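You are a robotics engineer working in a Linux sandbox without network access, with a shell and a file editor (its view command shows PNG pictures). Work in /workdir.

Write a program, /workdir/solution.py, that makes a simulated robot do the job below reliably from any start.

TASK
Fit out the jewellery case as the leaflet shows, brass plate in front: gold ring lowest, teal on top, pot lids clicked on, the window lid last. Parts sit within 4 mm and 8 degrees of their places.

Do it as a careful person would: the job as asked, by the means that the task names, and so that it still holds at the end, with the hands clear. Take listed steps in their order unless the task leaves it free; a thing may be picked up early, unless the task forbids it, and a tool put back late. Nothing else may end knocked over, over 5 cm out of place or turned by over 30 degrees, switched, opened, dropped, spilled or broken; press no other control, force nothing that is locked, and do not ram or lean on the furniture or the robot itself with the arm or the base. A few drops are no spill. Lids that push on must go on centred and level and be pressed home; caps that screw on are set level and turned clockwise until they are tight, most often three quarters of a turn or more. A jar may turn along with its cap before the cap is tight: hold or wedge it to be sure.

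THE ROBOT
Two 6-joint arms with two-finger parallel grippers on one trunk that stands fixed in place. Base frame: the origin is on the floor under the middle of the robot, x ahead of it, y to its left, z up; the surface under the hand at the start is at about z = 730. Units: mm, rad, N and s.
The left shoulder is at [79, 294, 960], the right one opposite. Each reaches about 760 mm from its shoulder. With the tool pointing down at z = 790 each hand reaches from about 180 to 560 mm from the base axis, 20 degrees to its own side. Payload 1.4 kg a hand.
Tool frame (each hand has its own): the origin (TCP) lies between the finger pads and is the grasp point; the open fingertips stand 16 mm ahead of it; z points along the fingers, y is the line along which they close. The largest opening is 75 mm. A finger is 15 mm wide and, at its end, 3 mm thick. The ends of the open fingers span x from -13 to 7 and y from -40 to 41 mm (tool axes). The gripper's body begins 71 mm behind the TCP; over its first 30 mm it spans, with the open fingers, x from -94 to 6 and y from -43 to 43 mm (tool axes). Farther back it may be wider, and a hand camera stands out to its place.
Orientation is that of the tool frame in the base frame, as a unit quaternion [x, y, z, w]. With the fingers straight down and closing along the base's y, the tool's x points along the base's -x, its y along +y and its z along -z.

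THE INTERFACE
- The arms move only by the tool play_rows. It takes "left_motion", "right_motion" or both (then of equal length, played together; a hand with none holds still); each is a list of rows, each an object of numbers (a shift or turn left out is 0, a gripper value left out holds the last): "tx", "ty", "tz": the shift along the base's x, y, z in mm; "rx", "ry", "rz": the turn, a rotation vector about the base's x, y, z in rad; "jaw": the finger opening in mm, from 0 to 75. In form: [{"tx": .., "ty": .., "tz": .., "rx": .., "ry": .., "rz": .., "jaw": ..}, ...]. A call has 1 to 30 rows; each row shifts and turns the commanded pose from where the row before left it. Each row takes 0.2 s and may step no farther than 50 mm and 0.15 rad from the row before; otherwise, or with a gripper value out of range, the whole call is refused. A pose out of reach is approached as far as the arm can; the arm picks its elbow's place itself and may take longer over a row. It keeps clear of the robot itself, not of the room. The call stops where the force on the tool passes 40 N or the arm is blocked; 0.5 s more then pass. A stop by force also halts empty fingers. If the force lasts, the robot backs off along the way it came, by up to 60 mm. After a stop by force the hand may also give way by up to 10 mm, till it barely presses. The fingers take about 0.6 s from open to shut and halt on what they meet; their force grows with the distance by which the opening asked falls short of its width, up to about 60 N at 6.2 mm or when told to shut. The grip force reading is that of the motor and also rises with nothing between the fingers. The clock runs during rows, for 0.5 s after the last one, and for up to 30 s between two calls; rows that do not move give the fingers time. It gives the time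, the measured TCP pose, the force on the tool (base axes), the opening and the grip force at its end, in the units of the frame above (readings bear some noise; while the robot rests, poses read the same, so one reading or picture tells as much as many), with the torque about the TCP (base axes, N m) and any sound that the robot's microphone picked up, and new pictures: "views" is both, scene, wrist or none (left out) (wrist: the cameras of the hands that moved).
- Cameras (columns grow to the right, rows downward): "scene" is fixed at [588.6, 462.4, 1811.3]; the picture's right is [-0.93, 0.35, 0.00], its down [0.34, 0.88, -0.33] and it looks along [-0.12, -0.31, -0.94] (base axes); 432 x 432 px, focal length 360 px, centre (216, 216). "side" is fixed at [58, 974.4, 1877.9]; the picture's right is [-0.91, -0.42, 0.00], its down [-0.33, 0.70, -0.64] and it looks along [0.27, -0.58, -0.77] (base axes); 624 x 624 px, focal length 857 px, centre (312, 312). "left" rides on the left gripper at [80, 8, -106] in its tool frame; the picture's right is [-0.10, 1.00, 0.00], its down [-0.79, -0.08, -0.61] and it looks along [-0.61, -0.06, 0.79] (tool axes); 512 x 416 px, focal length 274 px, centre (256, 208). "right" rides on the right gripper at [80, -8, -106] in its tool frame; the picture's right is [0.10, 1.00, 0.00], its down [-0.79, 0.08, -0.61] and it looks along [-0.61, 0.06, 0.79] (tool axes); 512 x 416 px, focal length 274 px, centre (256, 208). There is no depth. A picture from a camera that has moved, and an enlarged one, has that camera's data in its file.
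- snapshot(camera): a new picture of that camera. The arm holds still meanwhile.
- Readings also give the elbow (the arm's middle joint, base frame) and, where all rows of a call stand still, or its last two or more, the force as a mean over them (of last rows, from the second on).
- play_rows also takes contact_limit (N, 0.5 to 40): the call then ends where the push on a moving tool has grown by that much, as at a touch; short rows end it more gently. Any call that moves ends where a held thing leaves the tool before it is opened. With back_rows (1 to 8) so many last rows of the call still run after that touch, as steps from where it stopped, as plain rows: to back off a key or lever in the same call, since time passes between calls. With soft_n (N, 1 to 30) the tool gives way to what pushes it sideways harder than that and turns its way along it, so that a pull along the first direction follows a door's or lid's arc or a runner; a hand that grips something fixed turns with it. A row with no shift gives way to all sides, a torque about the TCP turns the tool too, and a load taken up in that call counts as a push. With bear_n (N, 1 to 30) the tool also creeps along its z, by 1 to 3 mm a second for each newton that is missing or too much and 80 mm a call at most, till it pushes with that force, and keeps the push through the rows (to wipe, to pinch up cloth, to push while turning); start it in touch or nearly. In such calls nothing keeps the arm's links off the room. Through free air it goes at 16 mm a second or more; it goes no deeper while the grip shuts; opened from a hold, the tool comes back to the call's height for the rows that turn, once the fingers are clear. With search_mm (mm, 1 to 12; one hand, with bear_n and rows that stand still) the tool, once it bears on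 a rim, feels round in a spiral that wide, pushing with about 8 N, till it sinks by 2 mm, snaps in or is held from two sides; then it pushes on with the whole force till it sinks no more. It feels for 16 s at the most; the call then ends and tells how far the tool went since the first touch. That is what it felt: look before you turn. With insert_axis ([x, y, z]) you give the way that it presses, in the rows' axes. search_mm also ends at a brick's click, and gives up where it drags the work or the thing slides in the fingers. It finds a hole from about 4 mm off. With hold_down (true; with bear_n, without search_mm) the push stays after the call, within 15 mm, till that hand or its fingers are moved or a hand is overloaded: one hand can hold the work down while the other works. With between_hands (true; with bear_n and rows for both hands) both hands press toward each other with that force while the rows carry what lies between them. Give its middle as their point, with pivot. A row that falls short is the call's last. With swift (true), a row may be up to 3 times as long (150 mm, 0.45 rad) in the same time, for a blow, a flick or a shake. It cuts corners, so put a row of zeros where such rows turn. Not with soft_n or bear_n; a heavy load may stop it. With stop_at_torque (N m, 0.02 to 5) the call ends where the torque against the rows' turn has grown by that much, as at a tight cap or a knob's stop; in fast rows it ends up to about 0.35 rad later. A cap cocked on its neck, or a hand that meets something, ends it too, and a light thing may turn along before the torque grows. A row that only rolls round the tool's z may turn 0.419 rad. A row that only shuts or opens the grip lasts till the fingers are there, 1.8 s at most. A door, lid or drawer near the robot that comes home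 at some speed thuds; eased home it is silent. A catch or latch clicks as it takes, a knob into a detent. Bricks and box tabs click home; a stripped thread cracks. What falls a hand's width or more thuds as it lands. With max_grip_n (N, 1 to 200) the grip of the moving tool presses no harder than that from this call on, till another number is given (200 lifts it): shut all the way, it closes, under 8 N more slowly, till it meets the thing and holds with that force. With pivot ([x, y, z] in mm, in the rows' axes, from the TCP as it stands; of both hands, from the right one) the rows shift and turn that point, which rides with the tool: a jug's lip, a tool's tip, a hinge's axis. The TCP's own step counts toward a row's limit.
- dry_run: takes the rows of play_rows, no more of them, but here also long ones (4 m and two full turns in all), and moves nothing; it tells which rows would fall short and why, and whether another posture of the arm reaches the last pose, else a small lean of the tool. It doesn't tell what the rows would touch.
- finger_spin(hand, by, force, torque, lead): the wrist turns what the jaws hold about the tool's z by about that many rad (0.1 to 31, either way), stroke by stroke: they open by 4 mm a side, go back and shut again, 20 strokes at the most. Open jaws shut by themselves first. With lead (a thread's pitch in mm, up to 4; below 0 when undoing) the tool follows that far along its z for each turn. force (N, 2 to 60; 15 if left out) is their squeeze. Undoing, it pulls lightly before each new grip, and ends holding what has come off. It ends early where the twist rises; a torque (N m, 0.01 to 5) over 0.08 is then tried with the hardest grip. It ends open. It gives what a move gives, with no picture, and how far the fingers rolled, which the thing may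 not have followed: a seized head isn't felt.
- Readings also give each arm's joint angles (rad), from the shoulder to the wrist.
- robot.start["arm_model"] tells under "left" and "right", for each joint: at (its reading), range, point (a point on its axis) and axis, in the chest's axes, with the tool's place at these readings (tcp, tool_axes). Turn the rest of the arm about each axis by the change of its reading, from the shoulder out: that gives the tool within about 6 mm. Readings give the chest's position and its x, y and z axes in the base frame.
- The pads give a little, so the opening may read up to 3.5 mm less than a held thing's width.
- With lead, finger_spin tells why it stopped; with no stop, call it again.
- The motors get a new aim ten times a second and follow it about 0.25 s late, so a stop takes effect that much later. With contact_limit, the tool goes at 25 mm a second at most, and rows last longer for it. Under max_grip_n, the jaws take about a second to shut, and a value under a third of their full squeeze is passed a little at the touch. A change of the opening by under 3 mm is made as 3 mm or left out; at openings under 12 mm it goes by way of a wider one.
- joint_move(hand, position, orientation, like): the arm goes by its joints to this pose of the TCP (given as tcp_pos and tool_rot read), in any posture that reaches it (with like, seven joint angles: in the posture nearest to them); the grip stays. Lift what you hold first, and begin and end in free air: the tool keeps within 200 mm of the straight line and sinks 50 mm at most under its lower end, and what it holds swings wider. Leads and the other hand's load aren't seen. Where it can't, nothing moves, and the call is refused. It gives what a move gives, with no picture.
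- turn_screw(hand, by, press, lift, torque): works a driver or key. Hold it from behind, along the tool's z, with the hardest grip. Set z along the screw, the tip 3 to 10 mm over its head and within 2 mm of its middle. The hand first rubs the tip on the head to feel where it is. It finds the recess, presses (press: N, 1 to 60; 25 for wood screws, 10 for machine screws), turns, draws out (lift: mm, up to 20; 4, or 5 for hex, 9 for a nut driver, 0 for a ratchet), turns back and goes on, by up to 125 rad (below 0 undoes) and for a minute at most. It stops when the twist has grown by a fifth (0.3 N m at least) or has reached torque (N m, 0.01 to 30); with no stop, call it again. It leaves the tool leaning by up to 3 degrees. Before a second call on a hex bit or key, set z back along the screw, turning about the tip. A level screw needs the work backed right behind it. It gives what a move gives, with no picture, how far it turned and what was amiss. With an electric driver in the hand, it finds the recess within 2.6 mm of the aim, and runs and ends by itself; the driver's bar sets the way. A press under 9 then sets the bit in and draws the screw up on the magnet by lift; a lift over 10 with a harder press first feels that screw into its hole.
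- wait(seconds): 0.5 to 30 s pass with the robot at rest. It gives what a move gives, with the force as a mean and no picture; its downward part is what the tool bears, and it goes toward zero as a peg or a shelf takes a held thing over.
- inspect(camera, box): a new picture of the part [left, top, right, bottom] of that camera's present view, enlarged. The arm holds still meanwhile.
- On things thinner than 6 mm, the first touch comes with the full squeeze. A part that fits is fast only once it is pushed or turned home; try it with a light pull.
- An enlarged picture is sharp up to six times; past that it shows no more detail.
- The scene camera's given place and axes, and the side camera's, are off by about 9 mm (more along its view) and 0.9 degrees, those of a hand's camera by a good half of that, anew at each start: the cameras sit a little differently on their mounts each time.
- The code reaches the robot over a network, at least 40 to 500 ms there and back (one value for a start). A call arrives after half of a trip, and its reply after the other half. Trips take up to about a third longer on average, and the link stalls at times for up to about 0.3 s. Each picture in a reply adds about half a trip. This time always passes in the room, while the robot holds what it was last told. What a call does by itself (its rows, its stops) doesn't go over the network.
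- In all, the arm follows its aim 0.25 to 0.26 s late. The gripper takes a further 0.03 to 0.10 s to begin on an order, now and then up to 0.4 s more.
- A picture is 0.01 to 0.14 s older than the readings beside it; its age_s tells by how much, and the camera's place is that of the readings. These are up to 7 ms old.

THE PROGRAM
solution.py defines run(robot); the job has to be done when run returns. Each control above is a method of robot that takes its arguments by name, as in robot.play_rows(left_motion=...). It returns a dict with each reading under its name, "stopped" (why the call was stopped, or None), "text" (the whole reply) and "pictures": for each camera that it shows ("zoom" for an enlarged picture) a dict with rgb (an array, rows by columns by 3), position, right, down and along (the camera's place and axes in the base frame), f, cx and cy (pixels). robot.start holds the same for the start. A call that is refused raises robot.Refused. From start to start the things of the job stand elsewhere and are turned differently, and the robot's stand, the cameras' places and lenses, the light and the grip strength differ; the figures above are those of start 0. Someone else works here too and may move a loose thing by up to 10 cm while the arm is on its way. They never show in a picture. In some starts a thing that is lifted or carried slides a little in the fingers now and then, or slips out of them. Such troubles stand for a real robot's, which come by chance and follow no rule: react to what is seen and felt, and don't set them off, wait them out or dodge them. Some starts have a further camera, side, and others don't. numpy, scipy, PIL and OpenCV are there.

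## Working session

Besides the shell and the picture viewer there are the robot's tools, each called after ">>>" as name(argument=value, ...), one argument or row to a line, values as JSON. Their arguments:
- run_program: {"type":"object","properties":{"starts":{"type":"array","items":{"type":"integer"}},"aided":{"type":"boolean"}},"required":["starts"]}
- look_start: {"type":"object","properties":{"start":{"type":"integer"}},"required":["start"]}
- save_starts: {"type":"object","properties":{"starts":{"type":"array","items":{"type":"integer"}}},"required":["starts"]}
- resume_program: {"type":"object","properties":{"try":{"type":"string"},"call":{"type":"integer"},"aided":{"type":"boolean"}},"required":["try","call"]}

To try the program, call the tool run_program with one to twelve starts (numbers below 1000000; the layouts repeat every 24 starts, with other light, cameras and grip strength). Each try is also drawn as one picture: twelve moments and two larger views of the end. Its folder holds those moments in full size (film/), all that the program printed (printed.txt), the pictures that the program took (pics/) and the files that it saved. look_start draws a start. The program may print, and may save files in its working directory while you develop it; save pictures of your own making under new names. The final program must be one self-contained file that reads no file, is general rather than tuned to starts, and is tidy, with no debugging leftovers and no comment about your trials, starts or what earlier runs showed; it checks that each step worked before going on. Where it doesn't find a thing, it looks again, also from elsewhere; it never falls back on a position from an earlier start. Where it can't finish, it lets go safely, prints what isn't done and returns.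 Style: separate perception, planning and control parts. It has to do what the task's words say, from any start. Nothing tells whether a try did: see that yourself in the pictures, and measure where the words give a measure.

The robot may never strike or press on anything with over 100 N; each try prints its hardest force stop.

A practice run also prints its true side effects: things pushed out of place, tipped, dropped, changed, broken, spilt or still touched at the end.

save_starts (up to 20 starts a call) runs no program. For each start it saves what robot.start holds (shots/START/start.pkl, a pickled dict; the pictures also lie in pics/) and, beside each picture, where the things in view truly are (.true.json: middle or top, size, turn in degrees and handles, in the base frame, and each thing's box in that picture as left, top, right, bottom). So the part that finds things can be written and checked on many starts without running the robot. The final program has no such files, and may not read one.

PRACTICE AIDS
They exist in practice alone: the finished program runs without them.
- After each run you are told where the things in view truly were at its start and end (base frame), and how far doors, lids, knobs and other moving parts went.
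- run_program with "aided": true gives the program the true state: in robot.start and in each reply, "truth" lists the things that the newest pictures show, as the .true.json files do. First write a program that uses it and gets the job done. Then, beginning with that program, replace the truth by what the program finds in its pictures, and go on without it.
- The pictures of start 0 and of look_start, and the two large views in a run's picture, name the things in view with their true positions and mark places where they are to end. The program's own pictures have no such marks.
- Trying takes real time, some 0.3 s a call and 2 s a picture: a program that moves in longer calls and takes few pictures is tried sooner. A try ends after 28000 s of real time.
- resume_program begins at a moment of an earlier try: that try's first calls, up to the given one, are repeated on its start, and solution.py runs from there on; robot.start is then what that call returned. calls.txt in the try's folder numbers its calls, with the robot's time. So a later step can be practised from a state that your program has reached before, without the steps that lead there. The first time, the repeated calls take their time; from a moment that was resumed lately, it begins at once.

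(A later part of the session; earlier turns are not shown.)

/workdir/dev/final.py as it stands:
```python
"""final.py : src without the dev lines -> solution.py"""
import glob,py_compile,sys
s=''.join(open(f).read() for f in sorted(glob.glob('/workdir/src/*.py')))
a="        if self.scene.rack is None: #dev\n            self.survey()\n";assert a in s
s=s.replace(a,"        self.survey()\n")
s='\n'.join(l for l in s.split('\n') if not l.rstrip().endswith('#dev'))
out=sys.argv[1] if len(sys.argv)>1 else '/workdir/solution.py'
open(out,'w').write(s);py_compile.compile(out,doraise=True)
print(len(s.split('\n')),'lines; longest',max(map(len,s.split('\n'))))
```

```bash
cd /workdir && python3 dev/final.py && wc -l solution.py src/*.py && cat src/60_hand.py
```

```text
2526 lines; longest 160
  2525 solution.py
   123 src/00_base.py
   217 src/10_shapes.py
   271 src/12_things.py
   135 src/20_arm.py
   106 src/22_calib.py
   184 src/30_view.py
   175 src/40_survey.py
   408 src/50_plan.py
   316 src/60_hand.py
   632 src/70_job.py
  5092 total


# ============================================================================ control

STILL = np.zeros(6)
SHOULDER = np.eye(6)[1]


def surest_step(rows, error, allowed, scatter):
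    """The joint step, with some of the allowed joints, that promises the least error given the scatter of a step."""
    def step_with(used):
        chosen = rows * used
        return np.linalg.solve(chosen.T @ chosen + np.eye(6) / 0.1 ** 2, chosen.T @ error)

    def promise(step):
        return np.sum((error - rows @ step) ** 2) + np.sum((rows * scatter(step) * (step != 0)) ** 2)

    return min(map(step_with, grid(*[range(1 + each) for each in allowed])[1:]), key=promise)


class Hand:
    """One arm with its gripper and camera. It is steered joint by joint, ahead of each joint's friction."""

    ROW_KEYS = ('tx', 'ty', 'tz', 'rx', 'ry', 'rz')
    ROW_GRAIN = np.repeat([10, 10000], 3)
    STIFFNESS = np.array([80, 80, 80, 10, 10, 10]) * 1e3
    JERK = np.array([0.4, 0.8, 2.5, 0.4, 0.4, 0.4]) / 1e3
    HOP_SCATTER = np.array([1.0, 4, 5, 1.5, 1.2, 1.5]) / 1e3
    KICK = np.array([4, 9, 0, 2.5, 5, 3]) / 1e3

    def __init__(self, robot, side):
        self.robot, self.side = robot, side
        self.kinematics = Kinematics(robot.start, side)
        self.calibration = Calibration(self.kinematics, robot.start, side)
        self.friction = Friction(self.kinematics)
        self.motor = self.aim = self.kinematics.motor_angles(robot.start, side)
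        self.command = self.kinematics.pose(self.aim)
        self.slack = self.heading = STILL
        self.kicks = {sign: self.KICK.copy() for sign in (1, -1)}
        self.snapped = False
        self.grasp = self.load = self.partner = None
        self.reply, self.picture = robot.start, robot.start['pictures'][side]

    @property
    def q(self):
        return self.calibration.links(self.motor, self.slack)

    @property
    def pose(self):
        return self.kinematics.pose(self.q)

    @property
    def gap(self):
        return self.reply[f'{self.side}_finger_gap']

    @property
    def holding(self):
        return bool(self.grasp) and self.gap > max(self.grasp.width - 4.8, self.grasp.width / 2)

    @property
    def cargo(self):
        """Points round the held part, in the tool frame."""
        return apply(inverse(self.grasp.pose), self.load.shape.hull) if self.grasp else np.zeros((0, 3))

    @property
    def foot(self):
        """The middle of the held part's underside, in the tool frame."""
        return inverse(self.grasp.pose)[:3, 3]

    @property
    def force(self):
        return np.array(self.reply.get(f'{self.side}_mean force', self.reply[f'{self.side}_force']))

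    @property
    def body(self):
        return Body(Gripper(self.gap), self.pose)

    def view(self):
        """What the hand's camera sees now."""
        if self.picture is None:
            self.picture = self.listen(self.robot.snapshot(camera=self.side))['pictures'][self.side]
        return View(self.picture, self.pose @ self.calibration.mount, [self.body])

    def closeup(self, point, width=135):
        """An enlarged view of about so many mm round a point."""
        plain = View(self.robot.start['pictures'][self.side], self.pose @ self.calibration.mount, [self.body])
        half = plain.size / 2 * min(width * plain.scale(point) / plain.size[0], 1)
        middle = plain.project(point).clip(half, plain.size - half)
        box = np.r_[middle - half, middle + half].round().astype(int).tolist()
        return View(self.listen(self.robot.inspect(camera=self.side, box=box))['pictures']['zoom'], plain.camera, plain.hands)

    def aim_for(self, q, direction):
        """The motor aims that bring the links to q, moving in the given directions (0: stay)."""
        motor = q - self.calibration.bias(q - self.calibration.offset) + self.calibration.play * direction
        return motor + self.lead(q, direction)

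    def lead(self, q, direction):
        """How far the aims must be ahead of the motors, for friction and for the weight of the held part."""
        lifting = self.kinematics.jacobian(q)[2] * self.load.kind.weight / self.STIFFNESS if self.load else 0
        return self.friction.lead(q, direction) + lifting

    def take_in(self, reply, direction=STILL):
        motor = self.kinematics.motor_angles(reply, self.side)
        drifted = np.clip(self.slack + (motor - self.motor) / np.maximum(self.calibration.play, 5e-4), -1, 1)
        self.reply, self.motor, self.slack = reply, motor, np.where(direction, direction, drifted)
        self.picture = (reply.get('pictures') or {}).get(self.side)
        self.listen(reply)

    def listen(self, reply):
        """Note whether the last that was heard of a lid was its snapping on."""
        for sound in re.findall('snap|click|pop', ' '.join(re.findall('^heard:.*', reply['text'], re.MULTILINE))):
            self.snapped = self.partner.snapped = sound != 'pop'
        return reply

    def restart(self):
        """Give the robot the present posture as its aim, so that both count rows from the same pose again."""
        self.aim, self.heading = self.kinematics.confined(self.aim_for(self.q, STILL)), STILL
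        self.command = pose = self.kinematics.pose(self.aim)
        log('   restart', self.side, pose[:3, 3]) #dev
        try:
            self.take_in(self.robot.joint_move(hand=self.side, position=pose[:3, 3].tolist(), like=list(self.reply[f'{self.side}_joint angles']),
                                               orientation=Rotation.from_matrix(pose[:3, :3]).as_quat().tolist()))
        except self.robot.Refused as refusal:
            raise Trouble(f'the {self.side} arm cannot go on: {refusal}') from refusal

    def play(self, aims, direction=STILL, jaw=None, look=False, **options):
        """Send one row for each set of motor aims, and take in the readings."""
        rows = []
        for aim in aims:
            self.aim = self.kinematics.confined(aim)
            step = difference(self.kinematics.pose(self.aim), self.command)
            parts = int(max(norm(step[:3]) / 49, norm(step[3:]) / 0.148)) + 1
            step = np.round(step / parts * self.ROW_GRAIN) / self.ROW_GRAIN
            rows += [dict(zip(self.ROW_KEYS, step.tolist())) for _ in range(parts)]
            self.command = nudged(self.command, step * parts)
        if jaw is not None:
            rows[0]['jaw'] = float(np.clip(jaw, 0, 75))
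        for first in range(0, len(rows), 30):
            shown = {'views': 'wrist'} if look and first + 30 >= len(rows) else {}
            reply = self.robot.play_rows(**{f'{self.side}_motion': rows[first:first + 30]}, **shown, **options)
            self.partner.take_in(reply)
            if reply['stopped'] or 'out of reach' in reply['text']:
                self.take_in(reply)
                self.restart()
                if reply['stopped']:
                    raise Blocked(f'the {self.side} arm stopped: {reply["stopped"]}')
                raise OutOfReach(f'the {self.side} arm fell short')
        self.take_in(reply, direction)

    def follow(self, path, speed=32.0, free=True, **options):
        """Move along a list of joint angles at about so many mm a row, easing in at the end."""
        path = np.array([self.q, *path])
        poses = [self.kinematics.pose(q) for q in path]
        steps = np.array([difference(b, a) for a, b in itertools.pairwise(poses)])
        lengths = np.r_[0, np.cumsum(np.max([norm(steps[:, :3], axis=1), 280 * norm(steps[:, 3:], axis=1),
                                             200 * np.abs(np.diff(path, axis=0)).max(1)], axis=0) + 1e-6)]
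        left, stride = [0.0], min(speed, 3.0)
        while left[-1] + 1.3 * stride < lengths[-1]:
            left.append(left[-1] + stride)
            stride = min(speed, stride * 1.9, (lengths[-1] - left[-1]) / 2 + 3)
        rows = np.array([np.interp(lengths[-1] - np.array(left[::-1]), lengths, column) for column in path.T]).T
        aims = [self.aim_for(path[0], 0.8 * np.sign(rows[0] - path[0]) * (np.abs(rows[0] - path[0]) > 0.002))]
        direction, mark, run = STILL, path[0], STILL
        for q in rows:
            moved = np.abs(q - mark) > 0.002
            heading = np.where(moved, np.sign(q - mark), direction)
            run = np.where(heading == direction, run, 0) + np.abs(q - mark) * moved
            direction, mark = heading, np.where(moved, q, mark)
            aims.append(self.aim_for(q, direction))
        self.heading = direction
        self.play(aims + aims[-1:], direction * (run > 0.006), **options)
        if free and np.abs(self.q - path[-1]).max() < 0.025:
            if self.load and self.load.kind.weight > 1: log('   leads', direction * (run > 0.015), 1e3 * (self.aim - self.motor - self.lead(self.q, direction)), self.kinematics.jacobian(self.q)[2] / 80) #dev
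            self.friction.learn(self.q, direction * (run > 0.015), self.aim - self.motor - self.lead(self.q, direction))

    def go(self, poses, **options):
        """Move the tool through a list of poses."""
        self.follow([self.kinematics.nearest(pose) for pose in poses], **options)

    def travel(self, poses, **options):
        """Move through free air, and make sure of arriving."""
        try:
            self.go(poses, **options)
            if np.abs(self.q - self.kinematics.nearest(poses[-1])).max() < 0.035:
                return
            log('   off goal', (self.q - self.kinematics.solve(poses[-1])[0]) * 1e3) #dev
            self.restart()
        except OutOfReach:
            pass
        self.go(straight(self.pose, poses[-1]), **options)

    def set_jaw(self, opening, **options):
        self.play([self.aim], jaw=opening, **options)

    def relax(self):
        """Stop pressing on whatever the tool touches."""
        self.heading = STILL
        self.play([self.aim_for(self.q, STILL)] * 2)

    def rise(self):
        """Stop pressing, and draw the hand straight up to where it can travel; if it is blocked, it breaks away first."""
        for outward in (0, 15, 30, 30):
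            with contextlib.suppress(Blocked):
                self.relax()
                return self.go(straight(self.pose, hover_over(shift(Z * 10) @ self.pose, self.cargo)), speed=12, free=False)
            with contextlib.suppress(Blocked):
                q = self.kinematics.nearest(shift([outward, 0, 25]) @ self.pose)
                self.play([self.aim_for(q, np.sign(q - self.q))] * 2)
        raise Blocked(f'the {self.side} arm cannot be raised')

    def miss(self, goal, point):
        """By how much the tool is off a goal: the shift that a point of it lacks, and the turn."""
        return np.r_[apply(goal, point) - apply(self.pose, point), difference(goal, self.pose)[3:]]

    def creep(self, goal, point, tolerance):
        """Make one small step to a goal, weighing the miss of a point on the tool and the turn by a tolerance.

        A joint that goes on in its last direction makes a surer step than one that has to turn round, and
        the elbow moves in jerks, so of all sets of joints the one is used that promises the least miss.
        """
        q, error = self.q, self.miss(goal, point) / tolerance
        rows = self.kinematics.jacobian(q, apply(self.pose, point)) / np.array(tolerance)[:, None]
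        step = surest_step(rows, error, [1] * 6, lambda each: self.JERK + 0.6 * self.friction.NOISE * (np.sign(each) != self.heading))
        step /= max(1, np.abs(step).max() / 0.06)
        direction = np.sign(step)
        fresh = self.aim_for(q + step, direction * np.where(np.abs(step) < 0.008, 0.9, 1.0))
        aim = np.where((direction == self.heading) | (direction == 0), self.aim + step, fresh)
        self.heading = np.where(direction, direction, self.heading)
        # The robot ignores very small steps, so the shoulder is rocked within its friction on the way.
        self.play([aim - SHOULDER * 0.012 * (self.heading[1] or 1), aim, aim])

    def hop(self, step):
        """Turn joints by small angles, one after the other and each from rest, while friction holds the others."""
        direction, start = np.sign(step), self.motor
        stroke = step + self.calibration.play * (direction - self.slack) * np.abs(direction)
        kicks = np.where(direction > 0, self.kicks[1], -self.kicks[-1])
        rest = start + self.lead(self.q, STILL)
        driven = start + stroke + self.lead(self.q, direction) + kicks
        aims = [rest]
        for joint in np.eye(6, dtype=bool)[direction != 0]:
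            rest = rest + stroke * joint
            aims += [np.where(joint, driven, rest)] * 3 + [rest]
        self.heading = STILL
        self.play(aims)
        _hops.append((_R.calls, self.side, step, stroke, self.motor - start, kicks)) #dev
        made = (self.motor - start) * direction
        shortfall = np.clip(np.abs(stroke) - made, -0.006, 0.006) + 0.002 * (made < 0.25 * np.abs(stroke))
        for sign, learnt in self.kicks.items():
            learnt += 0.35 * shortfall * (direction == sign) * (1 - SHOULDER)
            learnt.clip(self.KICK - 0.011, self.KICK + 0.011, out=learnt)

    def poise(self, goal, point, weights, tolerance, height):
        """Hold a point on the tool at a height from which the shoulder alone will swing it to a goal.

        The weights turn the miss that it would have there into shares of what is allowed. The last corrections are
        made without the shoulder and the elbow, which cannot make fine steps. Tells whether none was needed.
        """
        q = self.kinematics.nearest(goal)
        start = self.kinematics.pose(q + SHOULDER * height / self.kinematics.jacobian(q, apply(goal, point))[2, 1])
        for count in range(8):
            miss, rows = self.miss(start, point), self.kinematics.jacobian(self.q, apply(self.pose, point))
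            at_goal = weights @ (np.eye(6) - np.outer(rows[:, 1], np.eye(6)[2]) / rows[2, 1])
            error, effects = at_goal @ miss, at_goal @ rows
            log('   poise', error, '%.1f' % miss[2]) #dev
            if np.abs(error).max() < (1 if count else 1.3) and -5 < miss[2] < 1.2:
                return count == 0
            step = surest_step(effects, error, [1, 0, 0, 1, 1, not self.load.kind.round], lambda _: self.HOP_SCATTER)
            lack = miss[2] - rows[2] @ step
            if np.abs(error - effects @ step).max() < 0.95 and np.abs(step).max() < 0.03:
                self.hop(step + SHOULDER * lack / rows[2, 1] * (not -5 < lack < 1.2))
            else:
                self.creep(start, point, tolerance)
        return False

    def swing(self, point, level):
        """Lower a point on the tool to a level by the shoulder alone, until it is held up; gives how far it is short."""
        for extra in (0, 0.004, 0.009):
            here = apply(self.pose, point)
            if here[2] < level + 1.2:
                break
            self.hop(SHOULDER * ((level - here[2]) / self.kinematics.jacobian(self.q, here)[2, 1] + extra))
        return apply(self.pose, point)[2] - level

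    def trim(self, goal, point, tolerance, tries=5):
        """Bring a point on the tool to where it is at the goal."""
        for _ in range(tries):
            if np.abs(self.miss(goal, point) / tolerance).max() < 1:
                break
            self.creep(goal, point, tolerance)
        log('   trim', _, self.miss(goal, point) * [1, 1, 1, 1e3, 1e3, 1e3]) #dev

    def sink(self, goal, point, tolerance, stride=4.0):
        """Lower a point on the tool to its goal step by step, until it is held up; gives how far it is short."""
        height = least = -self.miss(goal, point)[2]
        waits = 0
        while height > 1.2 and waits < 3:
            stage = shift(Z * max(height - (3 if waits else stride), 0)) @ goal
            self.creep(stage, point, tolerance)
            height = -self.miss(goal, point)[2]
            log('   sink %.1f' % height, self.miss(stage, point) * [1, 1, 1, 1e3, 1e3, 1e3], self.force[2]) #dev
            waits = 0 if height < least - 1 else waits + 1 + (self.force[2] > 6.5)
            least = min(least, height)
        return height

    def yield_to(self, forces, point):
        """Let a point on the tool follow one force after the other along a floor, with the motors aimed past their friction."""
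        rows = self.kinematics.jacobian(self.q, point)[:3]
        headings = np.linalg.solve(rows[:, :3], unit(np.array(forces) * [1, 1, 0.01]).T).T
        directions = np.pad(np.clip(headings * 2000, -1, 1), ((0, 0), (0, 3)))
        self.play([self.aim_for(self.q, direction) + force @ rows / self.STIFFNESS for force, direction in zip(forces, directions)])

    def press(self, force):
        """Push down with the fingertips, with a further force that grows slowly; it leans half as much as they do."""
        push = force * unit(self.pose[:3, 2] - Z)
        change = self.kinematics.jacobian(self.q, apply(self.pose, Gripper.TIP * Z))[:3].T @ push / self.STIFFNESS
        self.play([self.aim + share * change for share in (0.25, 0.5, 0.75, 1, 1, 1)])
```

```bash
cd /workdir && cat src/70_job.py | head -420
```

```text
# ============================================================================ the job

# The scores from which a fit counts where little or some else could be mistaken for the part.
FAINT, SURE = 0.3, 0.42

# The share of the allowed error within which a part is left alone.
GOOD = 0.72

# A part is lined up this far over a gate.
HEADROOM = 3.2


class Job:
    """Looks, picks, places and checks, one part after the other."""

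    def __init__(self, robot):
        self.hands = [Hand(robot, side) for side in ('left', 'right')]
        self.hands[1].partner, self.hands[0].partner = self.hands
        self.scene = Scene(standing(400, 130, MAT))
        self.busy, self.helper, self.done = set(self.hands), None, []

    # ------------------------------------------------------------------ moving about

    def travel(self, hand, goal, **options):
        """Take a hand, and the part that it holds, to a tool pose; the other hand gets out of the way first."""
        for other in self.busy - {hand}:
            self.park(other)
        self.busy.add(hand)
        hand.travel(route(hand, goal, self.scene, hand.cargo), **options)

    def park(self, hand):
        side = np.sign(hand.kinematics.base[1])
        hand.travel(route(hand, shift([250, side * 560, 1000]) @ tool_axes(side * 0.9, 0.1), self.scene))
        self.busy.discard(hand)
        self.helper = None

    def look_from(self, hand, q, jaw=75):
        self.travel(hand, hand.kinematics.pose(q), jaw=jaw, look=True)
        return hand.view()

    def nearest_hand(self, point):
        return min(self.hands, key=lambda hand: norm(point - hand.kinematics.base))

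    # ------------------------------------------------------------------ finding things

    def sight_case(self, hand, guess, reach, swing):
        """Add what the hand's camera sees of the empty case and of the fingers to the calibration."""
        view = hand.view()
        fingers, case = find_fingers(view, hand), find_case(view, guess, reach, swing)
        log('  sight', hand.side, round(fingers.support * 100), round(case.support * 100), case.count, difference(case.pose, self.scene.case)[:3]) #dev
        if fingers.support > 0.5:
            hand.calibration.finger_sightings.append(sighting_of(hand, view, fingers, [0.3] * 3 + [0.002] * 3))
        if case.support < 0.5 or case.count < 150:
            return False
        hand.calibration.case_sightings.append(sighting_of(hand, view, case, [0.4] * 3 + [0.0015] * 3))
        self.scene.place_case(calibrate([each.calibration for each in self.hands], case.pose if reach > 100 else self.scene.case))
        return True

    def calibrate(self, hand, spots, reach):
        """Find the case by looking at some spots, then learn the arm's errors from views of it."""
        known = []
        for spot in spots:
            q, _ = lookout(hand, self.scene, spot + grid(span(reach / 2, reach / 2), span(reach, reach), [30]), known, MAT + 170)
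            if q is not None:
                known.append(self.look_from(hand, q))
                if self.sight_case(hand, standing(*spot, yaw_of(self.scene.case)), reach + 30, 0.4 if self.scene.disturbed else 0.2):
                    break
        else:
            raise CaseLost('the case was not found')
        for count, q in enumerate(calibration_tour(hand, self.scene, 6)):
            self.look_from(hand, q, jaw=(55, 35, 75)[count % 3])
            self.sight_case(hand, self.scene.case, 30 if count < 2 else 15, 0.1 * (count < 2))
        log('  strain', hand.side, hand.calibration.strain(self.scene.case), np.mean(hand.calibration.deviations ** 2) * 6, np.abs(hand.calibration.deviations).max(), norm(hand.calibration.misses(self.scene.case), axis=1)) #dev
        if len(hand.calibration.case_sightings) < 4 or hand.calibration.strain(self.scene.case) > 25:
            raise CaseLost(f'the {hand.side} camera did not see the case stay in one place')

    def scan(self, hand, spots, views, enough, most):
        """Take further views of some spots for as long as they add enough."""
        for _ in range(most):
            q, gain = lookout(hand, self.scene, spots, views)
            log('  scan', hand.side, round(gain * 100)) #dev
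            if gain < enough:
                break
            views.append(self.look_from(hand, q, jaw=0))

    def scan_table(self, hand, views, enough):
        spots = apply(self.table_area[0], grid(*(span(half, 45) for half in self.table_area[1]), [15]))
        mine = [self.nearest_hand(spot) is hand and not self.scene.within_case(shift(spot)) for spot in spots]
        self.scan(hand, spots[mine], views, enough, 5)

    @property
    def table_area(self):
        return self.scene.table @ shift([-40, -30, 0]), (230, 450)

    def look_round(self, attempts=3):
        """Calibrate both arms and take views of the table, all over again if the case is moved meanwhile."""
        (left, right), views = self.hands, []
        try:
            self.calibrate(left, [np.array([500, y, MAT]) for y in (130, 130, 280, 0, -150)], 150)
            self.scan_table(left, views, 0.05)
            self.calibrate(right, [self.scene.case[:3, 3]] * 3, 40)
            self.scan_table(right, views, 0.05)
            return views
        except CaseLost:
            if attempts == 1:
                raise
        self.scene.disturbed = any(hand.calibration.case_sightings for hand in self.hands)
        for hand in self.hands:
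            hand.calibration.case_sightings.clear()
        return self.look_round(attempts - 1)

    def survey(self):
        """Find every part."""
        scene, views = self.scene, self.look_round()
        model = Scene(scene.case)
        model.add_rack(np.eye(4))
        rack = model.loaded_rack()
        large, small = [rack, scene.parts[-1]], scene.parts[3:-1]
        for swing in (0.1, 0.5, np.pi):
            large = find_parts(views, scene, large, self.table_area, swing)
            if rack.pose is not None and scene.rack is None:
                scene.add_rack(rack.pose)
            small = find_parts(views, scene, small, self.table_area)
            if not large + small:
                keep('survey', views, scene.bodies()) #dev
                return order_by_reach(self.hands, scene)
            for hand in self.hands[::-1]:
                self.scan_table(hand, views, 0.008)
        raise Trouble('not found: ' + ', '.join(part.name for part in large + small))

    def search(self, hand, part):
        """Find a part, or the rack with it, that is not where it was: first round there, then all over the table."""
        thing = self.scene.loaded_rack() if part.racked else part
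        scene = self.scene.without_rack() if part.racked else self.scene
        last, views = thing.pose, [hand.view()]
        spots = apply(surroundings(last)[0], grid(span(120, 40), span(120, 40), [15]))
        for each in [None] * 3 + self.hands:
            if each:
                self.scan_table(each, views, 0.03)
            else:
                self.scan(hand, spots, views, 0.01, 1)
            if not find_parts(views, scene, [thing], self.table_area if each else surroundings(last), anywhere=True):
                keep('found ' + part.name, views[-3:], [thing.body]) #dev
                return self.scene.move_rack(thing.pose) if part.racked else None
            thing.pose = last
        raise Trouble(f'the {part.name} was not found again')

    def spot(self, view, part, reach, swing=0.2, enough=SURE):
        """Look for a loose part near where it was last seen; tells whether it is there."""
        if part.racked:
            score, fit = locate(view, self.scene.loaded_rack(), self.scene.rack.pose, reach, [], swing / 3, GLARE)
            log('  rack', round(score * 100), fit.count, difference(fit.pose, self.scene.rack.pose) * [1, 1, 1, 57, 57, 57]) #dev
            if score > enough:
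                self.scene.move_rack(fit.pose)
            return score > enough
        score, fit = locate(view, part, part.pose, reach, self.scene.bodies(but=part), swing, GLARE)
        log('  spot', part.name, round(score * 100), fit.count, difference(fit.pose, part.pose) * [1, 1, 1, 57, 57, 57]) #dev
        if score > enough:
            part.pose = nearest_twin(part.kind, fit.pose, part.pose)
        return score > enough

    def spot_neighbours(self, view, part, offset):
        """Bring the things near a part up to date; they were thought to be off by about the same offset, or have been moved."""
        scene = self.scene
        for other in scene.parts:
            near = other is not part and not other.inside and other.kind.radius < 50 and norm(other.pose[:2, 3] - part.pose[:2, 3]) < 200
            if near and view.sees(apply(shift(offset) @ other.pose, other.shape.core), scene.bodies(but=other), 10).mean() > 0.8:
                last = other.pose
                if not self.spot(view, other, 8 + norm(offset)) and find_parts([view], scene, [other], surroundings(last)):
                    other.pose = last

    def tell_round_side(self, part):
        """Look at a lying roll from one end, since from above its round side looks like its flat one."""
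        if part.kind is ROLL and tilt_of(part.pose) > 1:
            hand, q = end_view(self.hands, self.scene, part)
            self.look_from(hand, q)
            view, others = hand.closeup(apply(part.pose, 18 * Z), 160), self.scene.bodies(but=part)
            _, fit = locate(view, part, part.pose, 22, others, 0.2, GLARE)
            finds = [locate(view, part, fit.pose @ turn(X * angle, 18 * Z), 4, others, 0.05, GLARE) for angle in (0, np.pi)]
            score, fit = max(finds, key=lambda find: find[0])
            log('  round side', [round(100 * find[0]) for find in finds]) #dev
            keep('side ' + part.name, [view], [Body(part.shape, fit.pose)]) #dev
            if score > SURE:
                part.pose = fit.pose

    def sure_case(self, views, others, but, reach):
        """The case's pose in some views; where they show too little of it, the last one."""
        fit = fit_case(views, self.scene, others, but, reach)
        log('  case', round(fit.support * 100), fit.count, difference(fit.pose, self.scene.case) * [1, 1, 1, 1e3, 1e3, 1e3]) #dev
        if fit.count < 80:
            return self.scene.case
        if fit.support < 0.35:
            keep('lost case', views, [Body(CASE, fit.pose)]) #dev
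            raise CaseLost('the case is not where it was')
        return fit.pose

    def search_case(self):
        """Find the case again with a free hand's camera."""
        scene, known = self.scene, []
        spots = apply(scene.case, grid(span(120, 60), span(150, 75), [40]))
        for hand in [hand for hand in self.hands if not hand.grasp] * 2:
            q, _ = lookout(hand, scene, spots, known, MAT + 170)
            if q is not None:
                known.append(self.look_from(hand, q))
                fit = find_case(known[-1], scene.case, 110, 0.4, scene.filled_case())
                log('  search case', round(fit.support * 100), fit.count, difference(fit.pose, scene.case)) #dev
                if fit.support > 0.45 and fit.count > 150:
                    scene.move_case(standing(*fit.pose[:2, 3], scene.table[2, 3], np.arctan2(fit.pose[1, 0], fit.pose[0, 0])))
                    return

    def call_helper(self, hand, part):
        """Have the other hand's camera watch the held part, if it can get there."""
        helper = hand.partner
        q = watch_post(helper, hand, self.scene, part, shift(Z * part.kind.gates[0].height) @ nearest_twin(part.kind, destination(self.scene, part), part.pose))
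        log('  helper', None if q is None else (helper.kinematics.pose(q) @ helper.calibration.mount)[:3, 3] - part.pose[:3, 3]) #dev
        if q is not None:
            self.busy.add(helper)
            helper.travel(route(helper, helper.kinematics.pose(q), self.scene), jaw=75)
            self.helper = helper

    def watch_load(self, hand, views, part, slide):
        """Bring the grip up to date; tells how far the part has slid in it."""
        guess = hand.pose @ inverse(hand.grasp.pose)
        score, fit = fit_load(views, part, hand.pose, guess, self.scene.bodies(but=part), slide)
        step = difference(inverse(hand.pose) @ fit.pose, inverse(hand.grasp.pose))
        log('  load', round(score * 100), fit.count, step * [1, 1, 1, 1e3, 1e3, 1e3], 'gap', hand.gap) #dev
        part.pose = fit.pose if score > FAINT else guess
        hand.grasp = hand.grasp._replace(pose=inverse(part.pose) @ hand.pose)
        return max(norm(step[:3]), 40 * norm(step[3:]))

    def watch(self, hand, part, slide=3):
        """Look at the held part and at the place where it is going."""
        scene, part.pose = self.scene, hand.pose @ inverse(hand.grasp.pose)
        views = [hand.view(), hand.closeup(apply(hand.pose, [12, 0, 22]))] if part.kind.radius < 50 else [hand.view()]
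        scene.move_case(self.sure_case(views, [part.body], part, 12 if slide > 3 else 3))
        if self.helper:
            view = self.helper.closeup(apply(part.pose, 10 * Z), 2 * part.kind.radius + 110)
            view.hands.append(hand.body)
            view.move(scene.case @ inverse(self.sure_case([view], [part.body], part, 12)))
            view.hands[1] = hand.body
            views.append(view)
        slid = self.watch_load(hand, views, part, slide)
        if part.kind is POT_LID and slide > 3 and brings_pot(views[1:], part, scene):
            raise PotLifted(f'the {part.name} does not come off its pot')
        for other in part.onto:
            fit = refine(views[1:], other.shape, other.pose, belief([0.7, 0.7, 0.4, 0.01, 0.01, 0.02]), scene.bodies(but=other), reaches=(6, 4, 3))
            log('  onto', round(fit.support * 100), fit.count, difference(fit.pose, other.pose) * [1, 1, 1, 1e3, 1e3, 1e3]) #dev
            other.pose = fit.pose
        keep('watch ' + part.name, views, scene.bodies()) #dev
        return slid

    # ------------------------------------------------------------------ taking and placing

    def approach(self, part, aside):
        """Bring the best hand over a part and make sure where that is; gives the move to be made."""
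        self.tell_round_side(part)
        for count in range(6):
            move = plan_move(self.hands, self.scene, part, aside=aside)
            if not move:
                return None
            log(' plan', part.name, describe(move, part, self.scene)) #dev
            hand, before = move.hand, part.pose
            self.travel(hand, hover_over(part.pose @ move.start @ move.grasp.pose), jaw=75, look=True)
            if part.inside:
                return move
            if self.spot(hand.view(), part, 22):
                self.spot_neighbours(hand.view(), part, part.pose[:3, 3] - before[:3, 3])
                keep('hover ' + part.name, [hand.view()], self.scene.bodies()) #dev
            else:
                keep('gone ' + part.name, [hand.view()], self.scene.bodies()) #dev
                self.search(hand, part)
                self.tell_round_side(part)
                continue
            # The two arms never quite agree on a place, so each new plan may be off by a little more.
            step = difference(part.pose, before)
            if norm(step[:3]) < 5 + 5 * count and norm(step[3:]) < 0.07 + 0.02 * count:
                return move
        raise Trouble(f'the {part.name} does not stay in one place')

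    def pick(self, part, move):
        """Come down on a part, grip it and lift it."""
        hand, width = move.hand, move.grasp.width
        tool = part.pose @ move.start @ move.grasp.pose
        rise = apply(part.pose, part.shape.hull)[:, 2].max() + 4 - apply(tool, Gripper.TIP * Z)[2]
        part.failures.append((hand.side, tool))
        hand.set_jaw(move.opening)
        hand.go(straight(hand.pose, shift(Z * rise) @ tool), speed=14)
        if part.inside:
            self.scene.move_case(self.sure_case([hand.view()], [part.body], part, 6))
        else:
            view = hand.view() if part.kind.radius > 50 else hand.closeup(apply(tool, 10 * Z))
            found = self.spot(view, part, 4, 0.05, FAINT)
            keep('pick ' + part.name, [view], [part.body]) #dev
            if not found:
                raise Trouble(f'the {part.name} is not under the hand')
        tool = part.pose @ move.start @ move.grasp.pose
        leeway = np.clip((move.opening - width) / 8, 0.6, 1.3)
        tolerance = [leeway, leeway, 1.5, 0.015, 0.015, 0.015]
        hand.trim(shift(Z * rise) @ tool, Gripper.TIP * Z, tolerance)
        if hand.sink(tool, Gripper.TIP * Z, tolerance, min(6, rise / 2.4)) > 4.2:
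            raise Trouble(f'the fingers did not get down beside the {part.name}')
        hand.set_jaw(0, max_grip_n=part.kind.squeeze)
        log('  gap', hand.gap, 'of', width, hand.reply[hand.side + '_gripper_force']) #dev
        if not width - 4.8 < hand.gap < width + 2.5:
            raise Trouble(f'the fingers did not close on the {part.name}')
        hand.grasp, hand.load, part.inside, part.racked = move.grasp, part, False, False
        part.failures.pop()
        hand.rise()

    def let_go(self, hand, opening, pose):
        """Open the fingers on a part that will come to rest at a pose, and draw the hand up."""
        part, hand.grasp, hand.load = hand.load, None, None
        part.pose, part.inside = pose, self.scene.within_case(pose)
        with contextlib.suppress(Blocked):
            hand.relax()
        hand.set_jaw(opening)
        hand.rise()

    def carry(self, part, move, aside):
        """Bring a held part over the end of its move; if it has slid on the way, the move is planned anew."""
        hand = move.hand
        for _ in range(4):
            release = move.release if move.halt else destination(self.scene, part) @ move.release
            self.travel(hand, hover_over(release @ hand.grasp.pose, hand.cargo), look=True)
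            if not hand.holding:
                raise Trouble(f'the {part.name} has left the fingers')
            part.pose = hand.pose @ inverse(hand.grasp.pose)
            if part.kind.watched and not move.halt and not self.helper:
                self.call_helper(hand, part)
            slid = self.watch_load(hand, [hand.view()], part, 8) if move.halt else self.watch(hand, part, 8)
            if slid < (4 if part.kind.radius < 50 else 8):
                break
            move = plan_move(self.hands, self.scene, part, hand, aside) or move
            log(' replan', part.name, describe(move, part, self.scene)) #dev
        return move

    def put_down(self, part, move):
        """Set a held part down at a halt."""
        hand = move.hand
        tool = move.release @ hand.grasp.pose
        hand.go(straight(hand.pose, shift(Z * 12) @ tool), speed=14)
        hand.sink(shift(-12 * Z) @ tool, np.zeros(3), [1.5, 1.5, 1, 0.02, 0.02, 0.03])
        pose = hand.pose @ inverse(hand.grasp.pose)
        self.let_go(hand, move.parting, pose if tilt_of(pose) > 0.7 else standing(*pose[:2, 3], lowest(part.shape, pose), yaw_of(pose)))

    def pose_over(self, part, release, height, aim=(0, 0)):
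        """The pose at a height over a part's release pose, shifted by an aim along and across its place."""
        goal = nearest_twin(part.kind, destination(self.scene, part) @ release, part.pose)
        return shift((self.scene.case @ part.place)[:3, :3] @ np.r_[aim, height]) @ goal

    def line_up(self, hand, part, pose):
        """Bring a held part to a pose close by."""
        tool = pose @ hand.grasp.pose
        log('  line up', hand.miss(tool, hand.foot) * [1, 1, 1, 1e3, 1e3, 1e3]) #dev
        if norm(hand.miss(tool, hand.foot)[:3]) > 4:
            hand.go(straight(hand.pose, tool), speed=8, free=False)
        hand.trim(tool, hand.foot, part.kind.tolerance, 3)

    def thread(self, hand, part, release, gate, aim):
        """Line a held part up finely and swing it into a narrow gate; tells whether it seems to be in."""
        for _ in range(5):
            pose, weights = entry(hand, part.kind, self.pose_over(part, release, gate.height, aim), gate)
            if hand.poise(pose @ hand.grasp.pose, hand.foot, weights, part.kind.tolerance, HEADROOM + gate.dip):
                break
            self.watch(hand, part)
        depth = np.clip(gate.height - gate.dip, 1.5, 4)
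        short = hand.swing(hand.foot, pose[2, 3] - depth)
        log('  swung %.1f of %.1f' % (depth - short, depth), weights @ hand.miss(pose @ hand.grasp.pose, hand.foot), hand.force[2]) #dev
        return short < depth + 0.5

    def work_past(self, hand, part, release, gate, below):
        """Lower a held part through a gate to a height below it, lining it up anew for as long as it catches."""
        kind, place, catches = part.kind, self.scene.case @ part.place, []
        for count in range(7):
            aim = plug_aim(hand, place, count) if kind is POT_LID else clear_aim(part, gate) + likeliest_aim(kind.play[:2], catches)
            if gate.play:
                entered = self.thread(hand, part, release, gate, aim)
            else:
                entered = True
                if count:
                    self.line_up(hand, part, self.pose_over(part, release, gate.height + HEADROOM + 2, aim))
                    self.watch(hand, part)
                self.line_up(hand, part, self.pose_over(part, release, gate.height + HEADROOM, aim))
            if entered and not hand.snapped:
                hand.sink(self.pose_over(part, release, below, aim) @ hand.grasp.pose, hand.foot, kind.tolerance, kind.stride)
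            if hand.snapped:
                return
            self.watch(hand, part)
            heights = apply(part.pose, kind.feet)[:, 2] - self.pose_over(part, release, 0)[2, 3]
            log('  GATE', part.name, round(gate.height), 'try', count, 'to %.1f: %.1f %.1f' % (below, heights.mean(), heights.max()), difference(part.pose, self.pose_over(part, release, 0)) * [1, 1, 1, 1e3, 1e3, 1e3]) #dev
            if heights.mean() < max(below, 0) + kind.proud and (not gate.play or kind is POT_LID or heights.max() < gate.height - 0.7):
                return
            if below < 0 and heights.max() < gate.height - 5:
                # It only rubs on its guides, and will slide home when it is let go.
                hand.relax()
                hand.sink(shift(Z * (below - heights.mean())) @ hand.pose, hand.foot, kind.tolerance, kind.stride)
                return
            miss = part.pose[:3, 3] - self.pose_over(part, release, 0, clear_aim(part, gate))[:3, 3]
            catches.append((miss @ place[:3, :3])[:2])
            if np.sum(norm(catches, axis=1) > 5) == 2:
                break
        part.failures.append((hand.side, self.pose_over(part, release, 0) @ hand.grasp.pose))
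        raise Trouble(f'the {part.name} does not go in')

    def nest(self, hand, part):
        """Slide a tipped part along the floor, wriggling it, until its low edge lies against the wall of its seat."""
        def progress():
            return (part.pose - destination(self.scene, part))[:3, 3] @ onward

        onward = unit(part.pose[:3, 2] * [1, 1, 0])
        if progress() > 0.5 and lowest(part.shape, inverse(self.scene.case) @ part.pose) > FLOOR + 2:
            raise Trouble(f'the {part.name} has come down on the wall of its seat')
        hand.relax()
        for force in (3.2, 4.2):
            pushes = [(0, 0)] * 2 + [(0.3, 0), (0.6, 0), (0.8, 0), (1, 0)] + [(1, 0.4)] * 2 + [(1, -0.4)] * 2 + [(1, 0)] * 2
            hand.yield_to([force * (along * onward + across * np.cross(Z, onward)) - 2 * Z for along, across in pushes],
                          min(apply(part.pose, part.kind.feet), key=lambda foot: foot[2]))
            hand.relax()
```

```bash
cd /workdir && sed -n 420,640p src/70_job.py
```

```text
            hand.relax()
            self.watch(hand, part)
            log('  NESTED along %.1f across %.1f' % (progress(), (part.pose - destination(self.scene, part))[:3, 3] @ np.cross(Z, onward))) #dev
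            if progress() > -0.5:
                return

    def insert(self, part, move):
        """Lower a held part to its place, gate by gate, and let go of it there."""
        hand, kind = move.hand, part.kind
        floor = lowest(part.shape, move.release)
        gates = [gate._replace(height=gate.height - floor) for gate in kind.gates if gate.height > floor] + [Gate(0)] * (not kind.snug)
        stops = [gate.height + gate.dip + HEADROOM for gate in gates] + [-1]
        pose = self.pose_over(part, move.release, stops[0] + 1, clear_aim(part, gates[0]))
        self.line_up(hand, part, entry(hand, kind, pose, gates[0])[0] if gates[0].play else pose)
        self.watch(hand, part)
        for gate, below in zip(gates, stops[1:]):
            self.work_past(hand, part, move.release, gate, below)
        if kind.releases is NESTING:
            self.nest(hand, part)
        self.let_go(hand, move.parting, nearest_twin(kind, destination(self.scene, part), part.pose))

    def click_on(self, part):
        """Press a pot lid with shut fingers, harder and harder, unless it has snapped on; tells whether it has."""
        for _ in range(2):
            if self.hands[0].snapped:
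                break
            hand, tool = plan_press(self.hands, self.scene, part)
            self.travel(hand, hover_over(tool), jaw=0, look=True)
            tool = inverse(part.pose) @ tool
            self.scene.move_case(self.sure_case([hand.view()], [], None, 12))
            tool = part.pose @ tool
            hand.go(straight(hand.pose, shift(9 * Z) @ tool), speed=14)
            hand.trim(shift(8 * Z) @ tool, Gripper.TIP * Z, [1.5, 1.5, 3, 0.05, 0.05, 0.1], 3)
            hand.sink(shift(-2 * Z) @ tool, Gripper.TIP * Z, [1.5, 1.5, 1, 0.05, 0.05, 0.1], 6)
            for _ in range(4):
                if not hand.snapped:
                    hand.press(5.5)
                    log('  pressed', hand.side, round(np.arccos(-tool[2, 2]) / DEG), hand.miss(tool, Gripper.TIP * Z)[:3], hand.force) #dev
            hand.rise()
        return self.hands[0].snapped

    # ------------------------------------------------------------------ checking

    def good_view(self, part, known=()):
        """A hand whose camera has been brought to where it shows a part well."""
        spots = apply(part.pose, part.shape.core[:6])
        for hand in self.busy if not known else ():
            if sight((hand.pose @ hand.calibration.mount)[None], spots, self.scene)[0].mean() > 0.85 and hand.gap > 70:
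                return hand
        options = [(hand, *lookout(hand, self.scene, spots, known)) for hand in self.hands]
        hand, q, _ = max(options, key=lambda option: option[2] * (1 + 0.5 * (option[0] in self.busy)))
        if q is None:
            raise Trouble(f'no camera can be brought to look at the {part.name}')
        self.look_from(hand, q)
        return hand

    def examine(self, part):
        """Look where a part has come to rest in the case, twice if it seems amiss; gives its error as a share of what is allowed."""
        scene, closeups = self.scene, []
        for _ in range(2):
            hand, before = self.good_view(part, closeups), scene.case
            views = [hand.view(), hand.closeup(apply(part.pose, 15 * Z), max(135, 2.4 * part.kind.radius))]
            scene.move_case(self.sure_case(views, [part.body], part, 8))
            for view in closeups:
                view.move(scene.case @ inverse(before))
            closeups.append(views[1])
            score, fit = fit_seated(closeups, part, scene)
            error = misplacement(scene, part, fit.pose)
            log(' examine', part.name, hand.side, round(score * 100), fit.count, difference(fit.pose, nearest_twin(part.kind, scene.case @ part.place, fit.pose)) * [1, 1, 1, 57, 57, 57], '%.2f' % error) #dev
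            keep('examine ' + part.name, views, scene.bodies(but=part) + [Body(part.shape, fit.pose)]) #dev
            if score > SURE and error < GOOD:
                break
        part.pose = fit.pose
        return error if score > FAINT else np.inf

    # ------------------------------------------------------------------ step by step

    def move_part(self, part, aside=False):
        """Make one move with a part: to its place or to a halt."""
        holder = next((hand for hand in self.hands if hand.grasp), None)
        if holder:
            part, aside = holder.load, aside or holder.load is not part
            move = plan_move(self.hands, self.scene, part, holder, aside)
        else:
            move = self.approach(part, aside)
        if not move:
            blocker = None if aside or holder else find_blocker(self.hands, self.scene, part)
            if not blocker:
                raise Trouble(f'no arm can take the {part.name} to its place')
            return self.move_part(blocker, aside=True)
        if not holder:
            self.pick(part, move)
        move = self.carry(part, move, aside)
        (self.put_down if move.halt else self.insert)(part, move)

    def put_pot_back(self, hand):
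        """Put a pot that hangs on the held lid back into its seat."""
        parts, lid, pot = self.scene.parts, hand.load, hand.load.onto[0]
        both = Part(pot.name, LIDDED_POT, pot.colour, pot.place)
        both.pose = lid.pose @ inverse(LIDDED)
        hand.load, hand.grasp = both, hand.grasp._replace(pose=LIDDED @ hand.grasp.pose)
        self.scene.parts = [part for part in parts if part not in (lid, pot)] + [both]
        try:
            self.fit_in(both)
        finally:
            self.scene.parts = parts
            pot.pose, lid.pose, lid.inside = both.pose, both.pose @ LIDDED, True

    def find_lost(self, hand, part):
        """Find a part that has left the fingers, which may have dropped right into its place."""
        place = nearest_twin(part.kind, destination(self.scene, part), part.pose)
        if norm((part.pose - place)[:2, 3]) < 20:
            part.pose, part.inside = place, True
            part.inside = bool(np.isfinite(self.examine(part)))
        if not part.inside:
            self.search(hand, part)
            part.inside = self.scene.within_case(part.pose)

    def recover(self, trouble):
        """After a step that went wrong: draw the hands up, and look for what has been lost."""
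        for hand in self.busy - {self.helper}:
            lost = hand.load if hand.grasp and not hand.holding else None
            if lost:
                lost.pose, hand.grasp, hand.load = hand.pose @ inverse(hand.grasp.pose), None, None
            elif not hand.grasp and hand.gap < 70:
                with contextlib.suppress(Blocked):
                    hand.set_jaw(hand.gap + 10)
            hand.rise()
            if lost:
                log('LOST', lost.name, lost.pose[:3, 3]) #dev
                self.find_lost(hand, lost)
        if isinstance(trouble, CaseLost):
            self.search_case()
        if isinstance(trouble, PotLifted):
            self.put_pot_back(next(hand for hand in self.hands if hand.grasp))

    def may_stay(self, part):
        """Whether a part in the case sits well, or well enough if it has been put right before or cannot be."""
        error = self.examine(part)
        if error < GOOD or self.hands[0].snapped or (part.kind is POT_LID and is_plugged(self.scene, part)):
            return True
        return error < 1.1 and (error < GOOD + 0.1 * part.repairs or not plan_move(self.hands, self.scene, part))

    def fit_in(self, part):
        """Bring a part to its place and see that it is there, trying again where something goes wrong."""
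        for hand in self.hands:
            hand.snapped = False
        trouble = None
        for _ in range(12):
            try:
                if trouble:
                    self.recover(trouble)
                    trouble = None
                if part.inside:
                    if self.may_stay(part) and (part.kind is not POT_LID or self.click_on(part)):
                        return
                    part.repairs += 1
                self.move_part(part)
            except Trouble as caught:
                print(f'Trying again: {caught}.')
                log('TROUBLE', caught) #dev
                trouble = caught
        raise Trouble(f'the {part.name} could not be brought to its place ({trouble or "it does not sit right"})')

    def review(self, parts):
        """Look at some parts in the case again, and put right those that have been disturbed."""
        for part in parts:
            try:
                disturbed = self.examine(part) > 0.95
            except Trouble:
                disturbed = True
            if disturbed:
                self.fit_in(part)

    def do(self):
        parts = self.scene.parts
        if self.scene.rack is None: #dev
            self.survey()
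        for part in parts:
            if part.inside: continue #dev
            checkpoint(self, part) #dev
            if part.kind is WINDOW_LID:
                top_ring = [other for other in parts if other.kind is RING][-1]
                self.review([other for other in parts if other.kind in (PILLOW, ROLL)] + [top_ring])
            self.fit_in(part)
            if part.kind is ROLL:
                self.review(part.onto)
            self.done.append(part)

    def withdraw(self):
        """Set down whatever is still held, and take the hands away from the table."""
        for hand in self.hands:
            with contextlib.suppress(Trouble):
                if hand.holding:
                    hand.rise()
                    self.move_part(hand.load, aside=True)
            with contextlib.suppress(Trouble):
                if hand.grasp:
                    hand.sink(shift(-200 * Z) @ hand.pose, hand.foot, [2, 2, 1, 0.05, 0.05, 0.05], 7)
                    self.let_go(hand, release_opening(hand.grasp.width), hand.pose @ inverse(hand.grasp.pose))
        for hand in list(self.busy):
            with contextlib.suppress(Trouble):
                self.park(hand)


def run(robot):
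    job = Job(robot)
    try:
        job.do()
    except (Trouble, robot.Refused) as trouble:
        print(f'Stopped: {trouble}.')
        print('Not done: ' + ', '.join(part.name for part in job.scene.parts if part not in job.done) + '.')
    job.withdraw()
```

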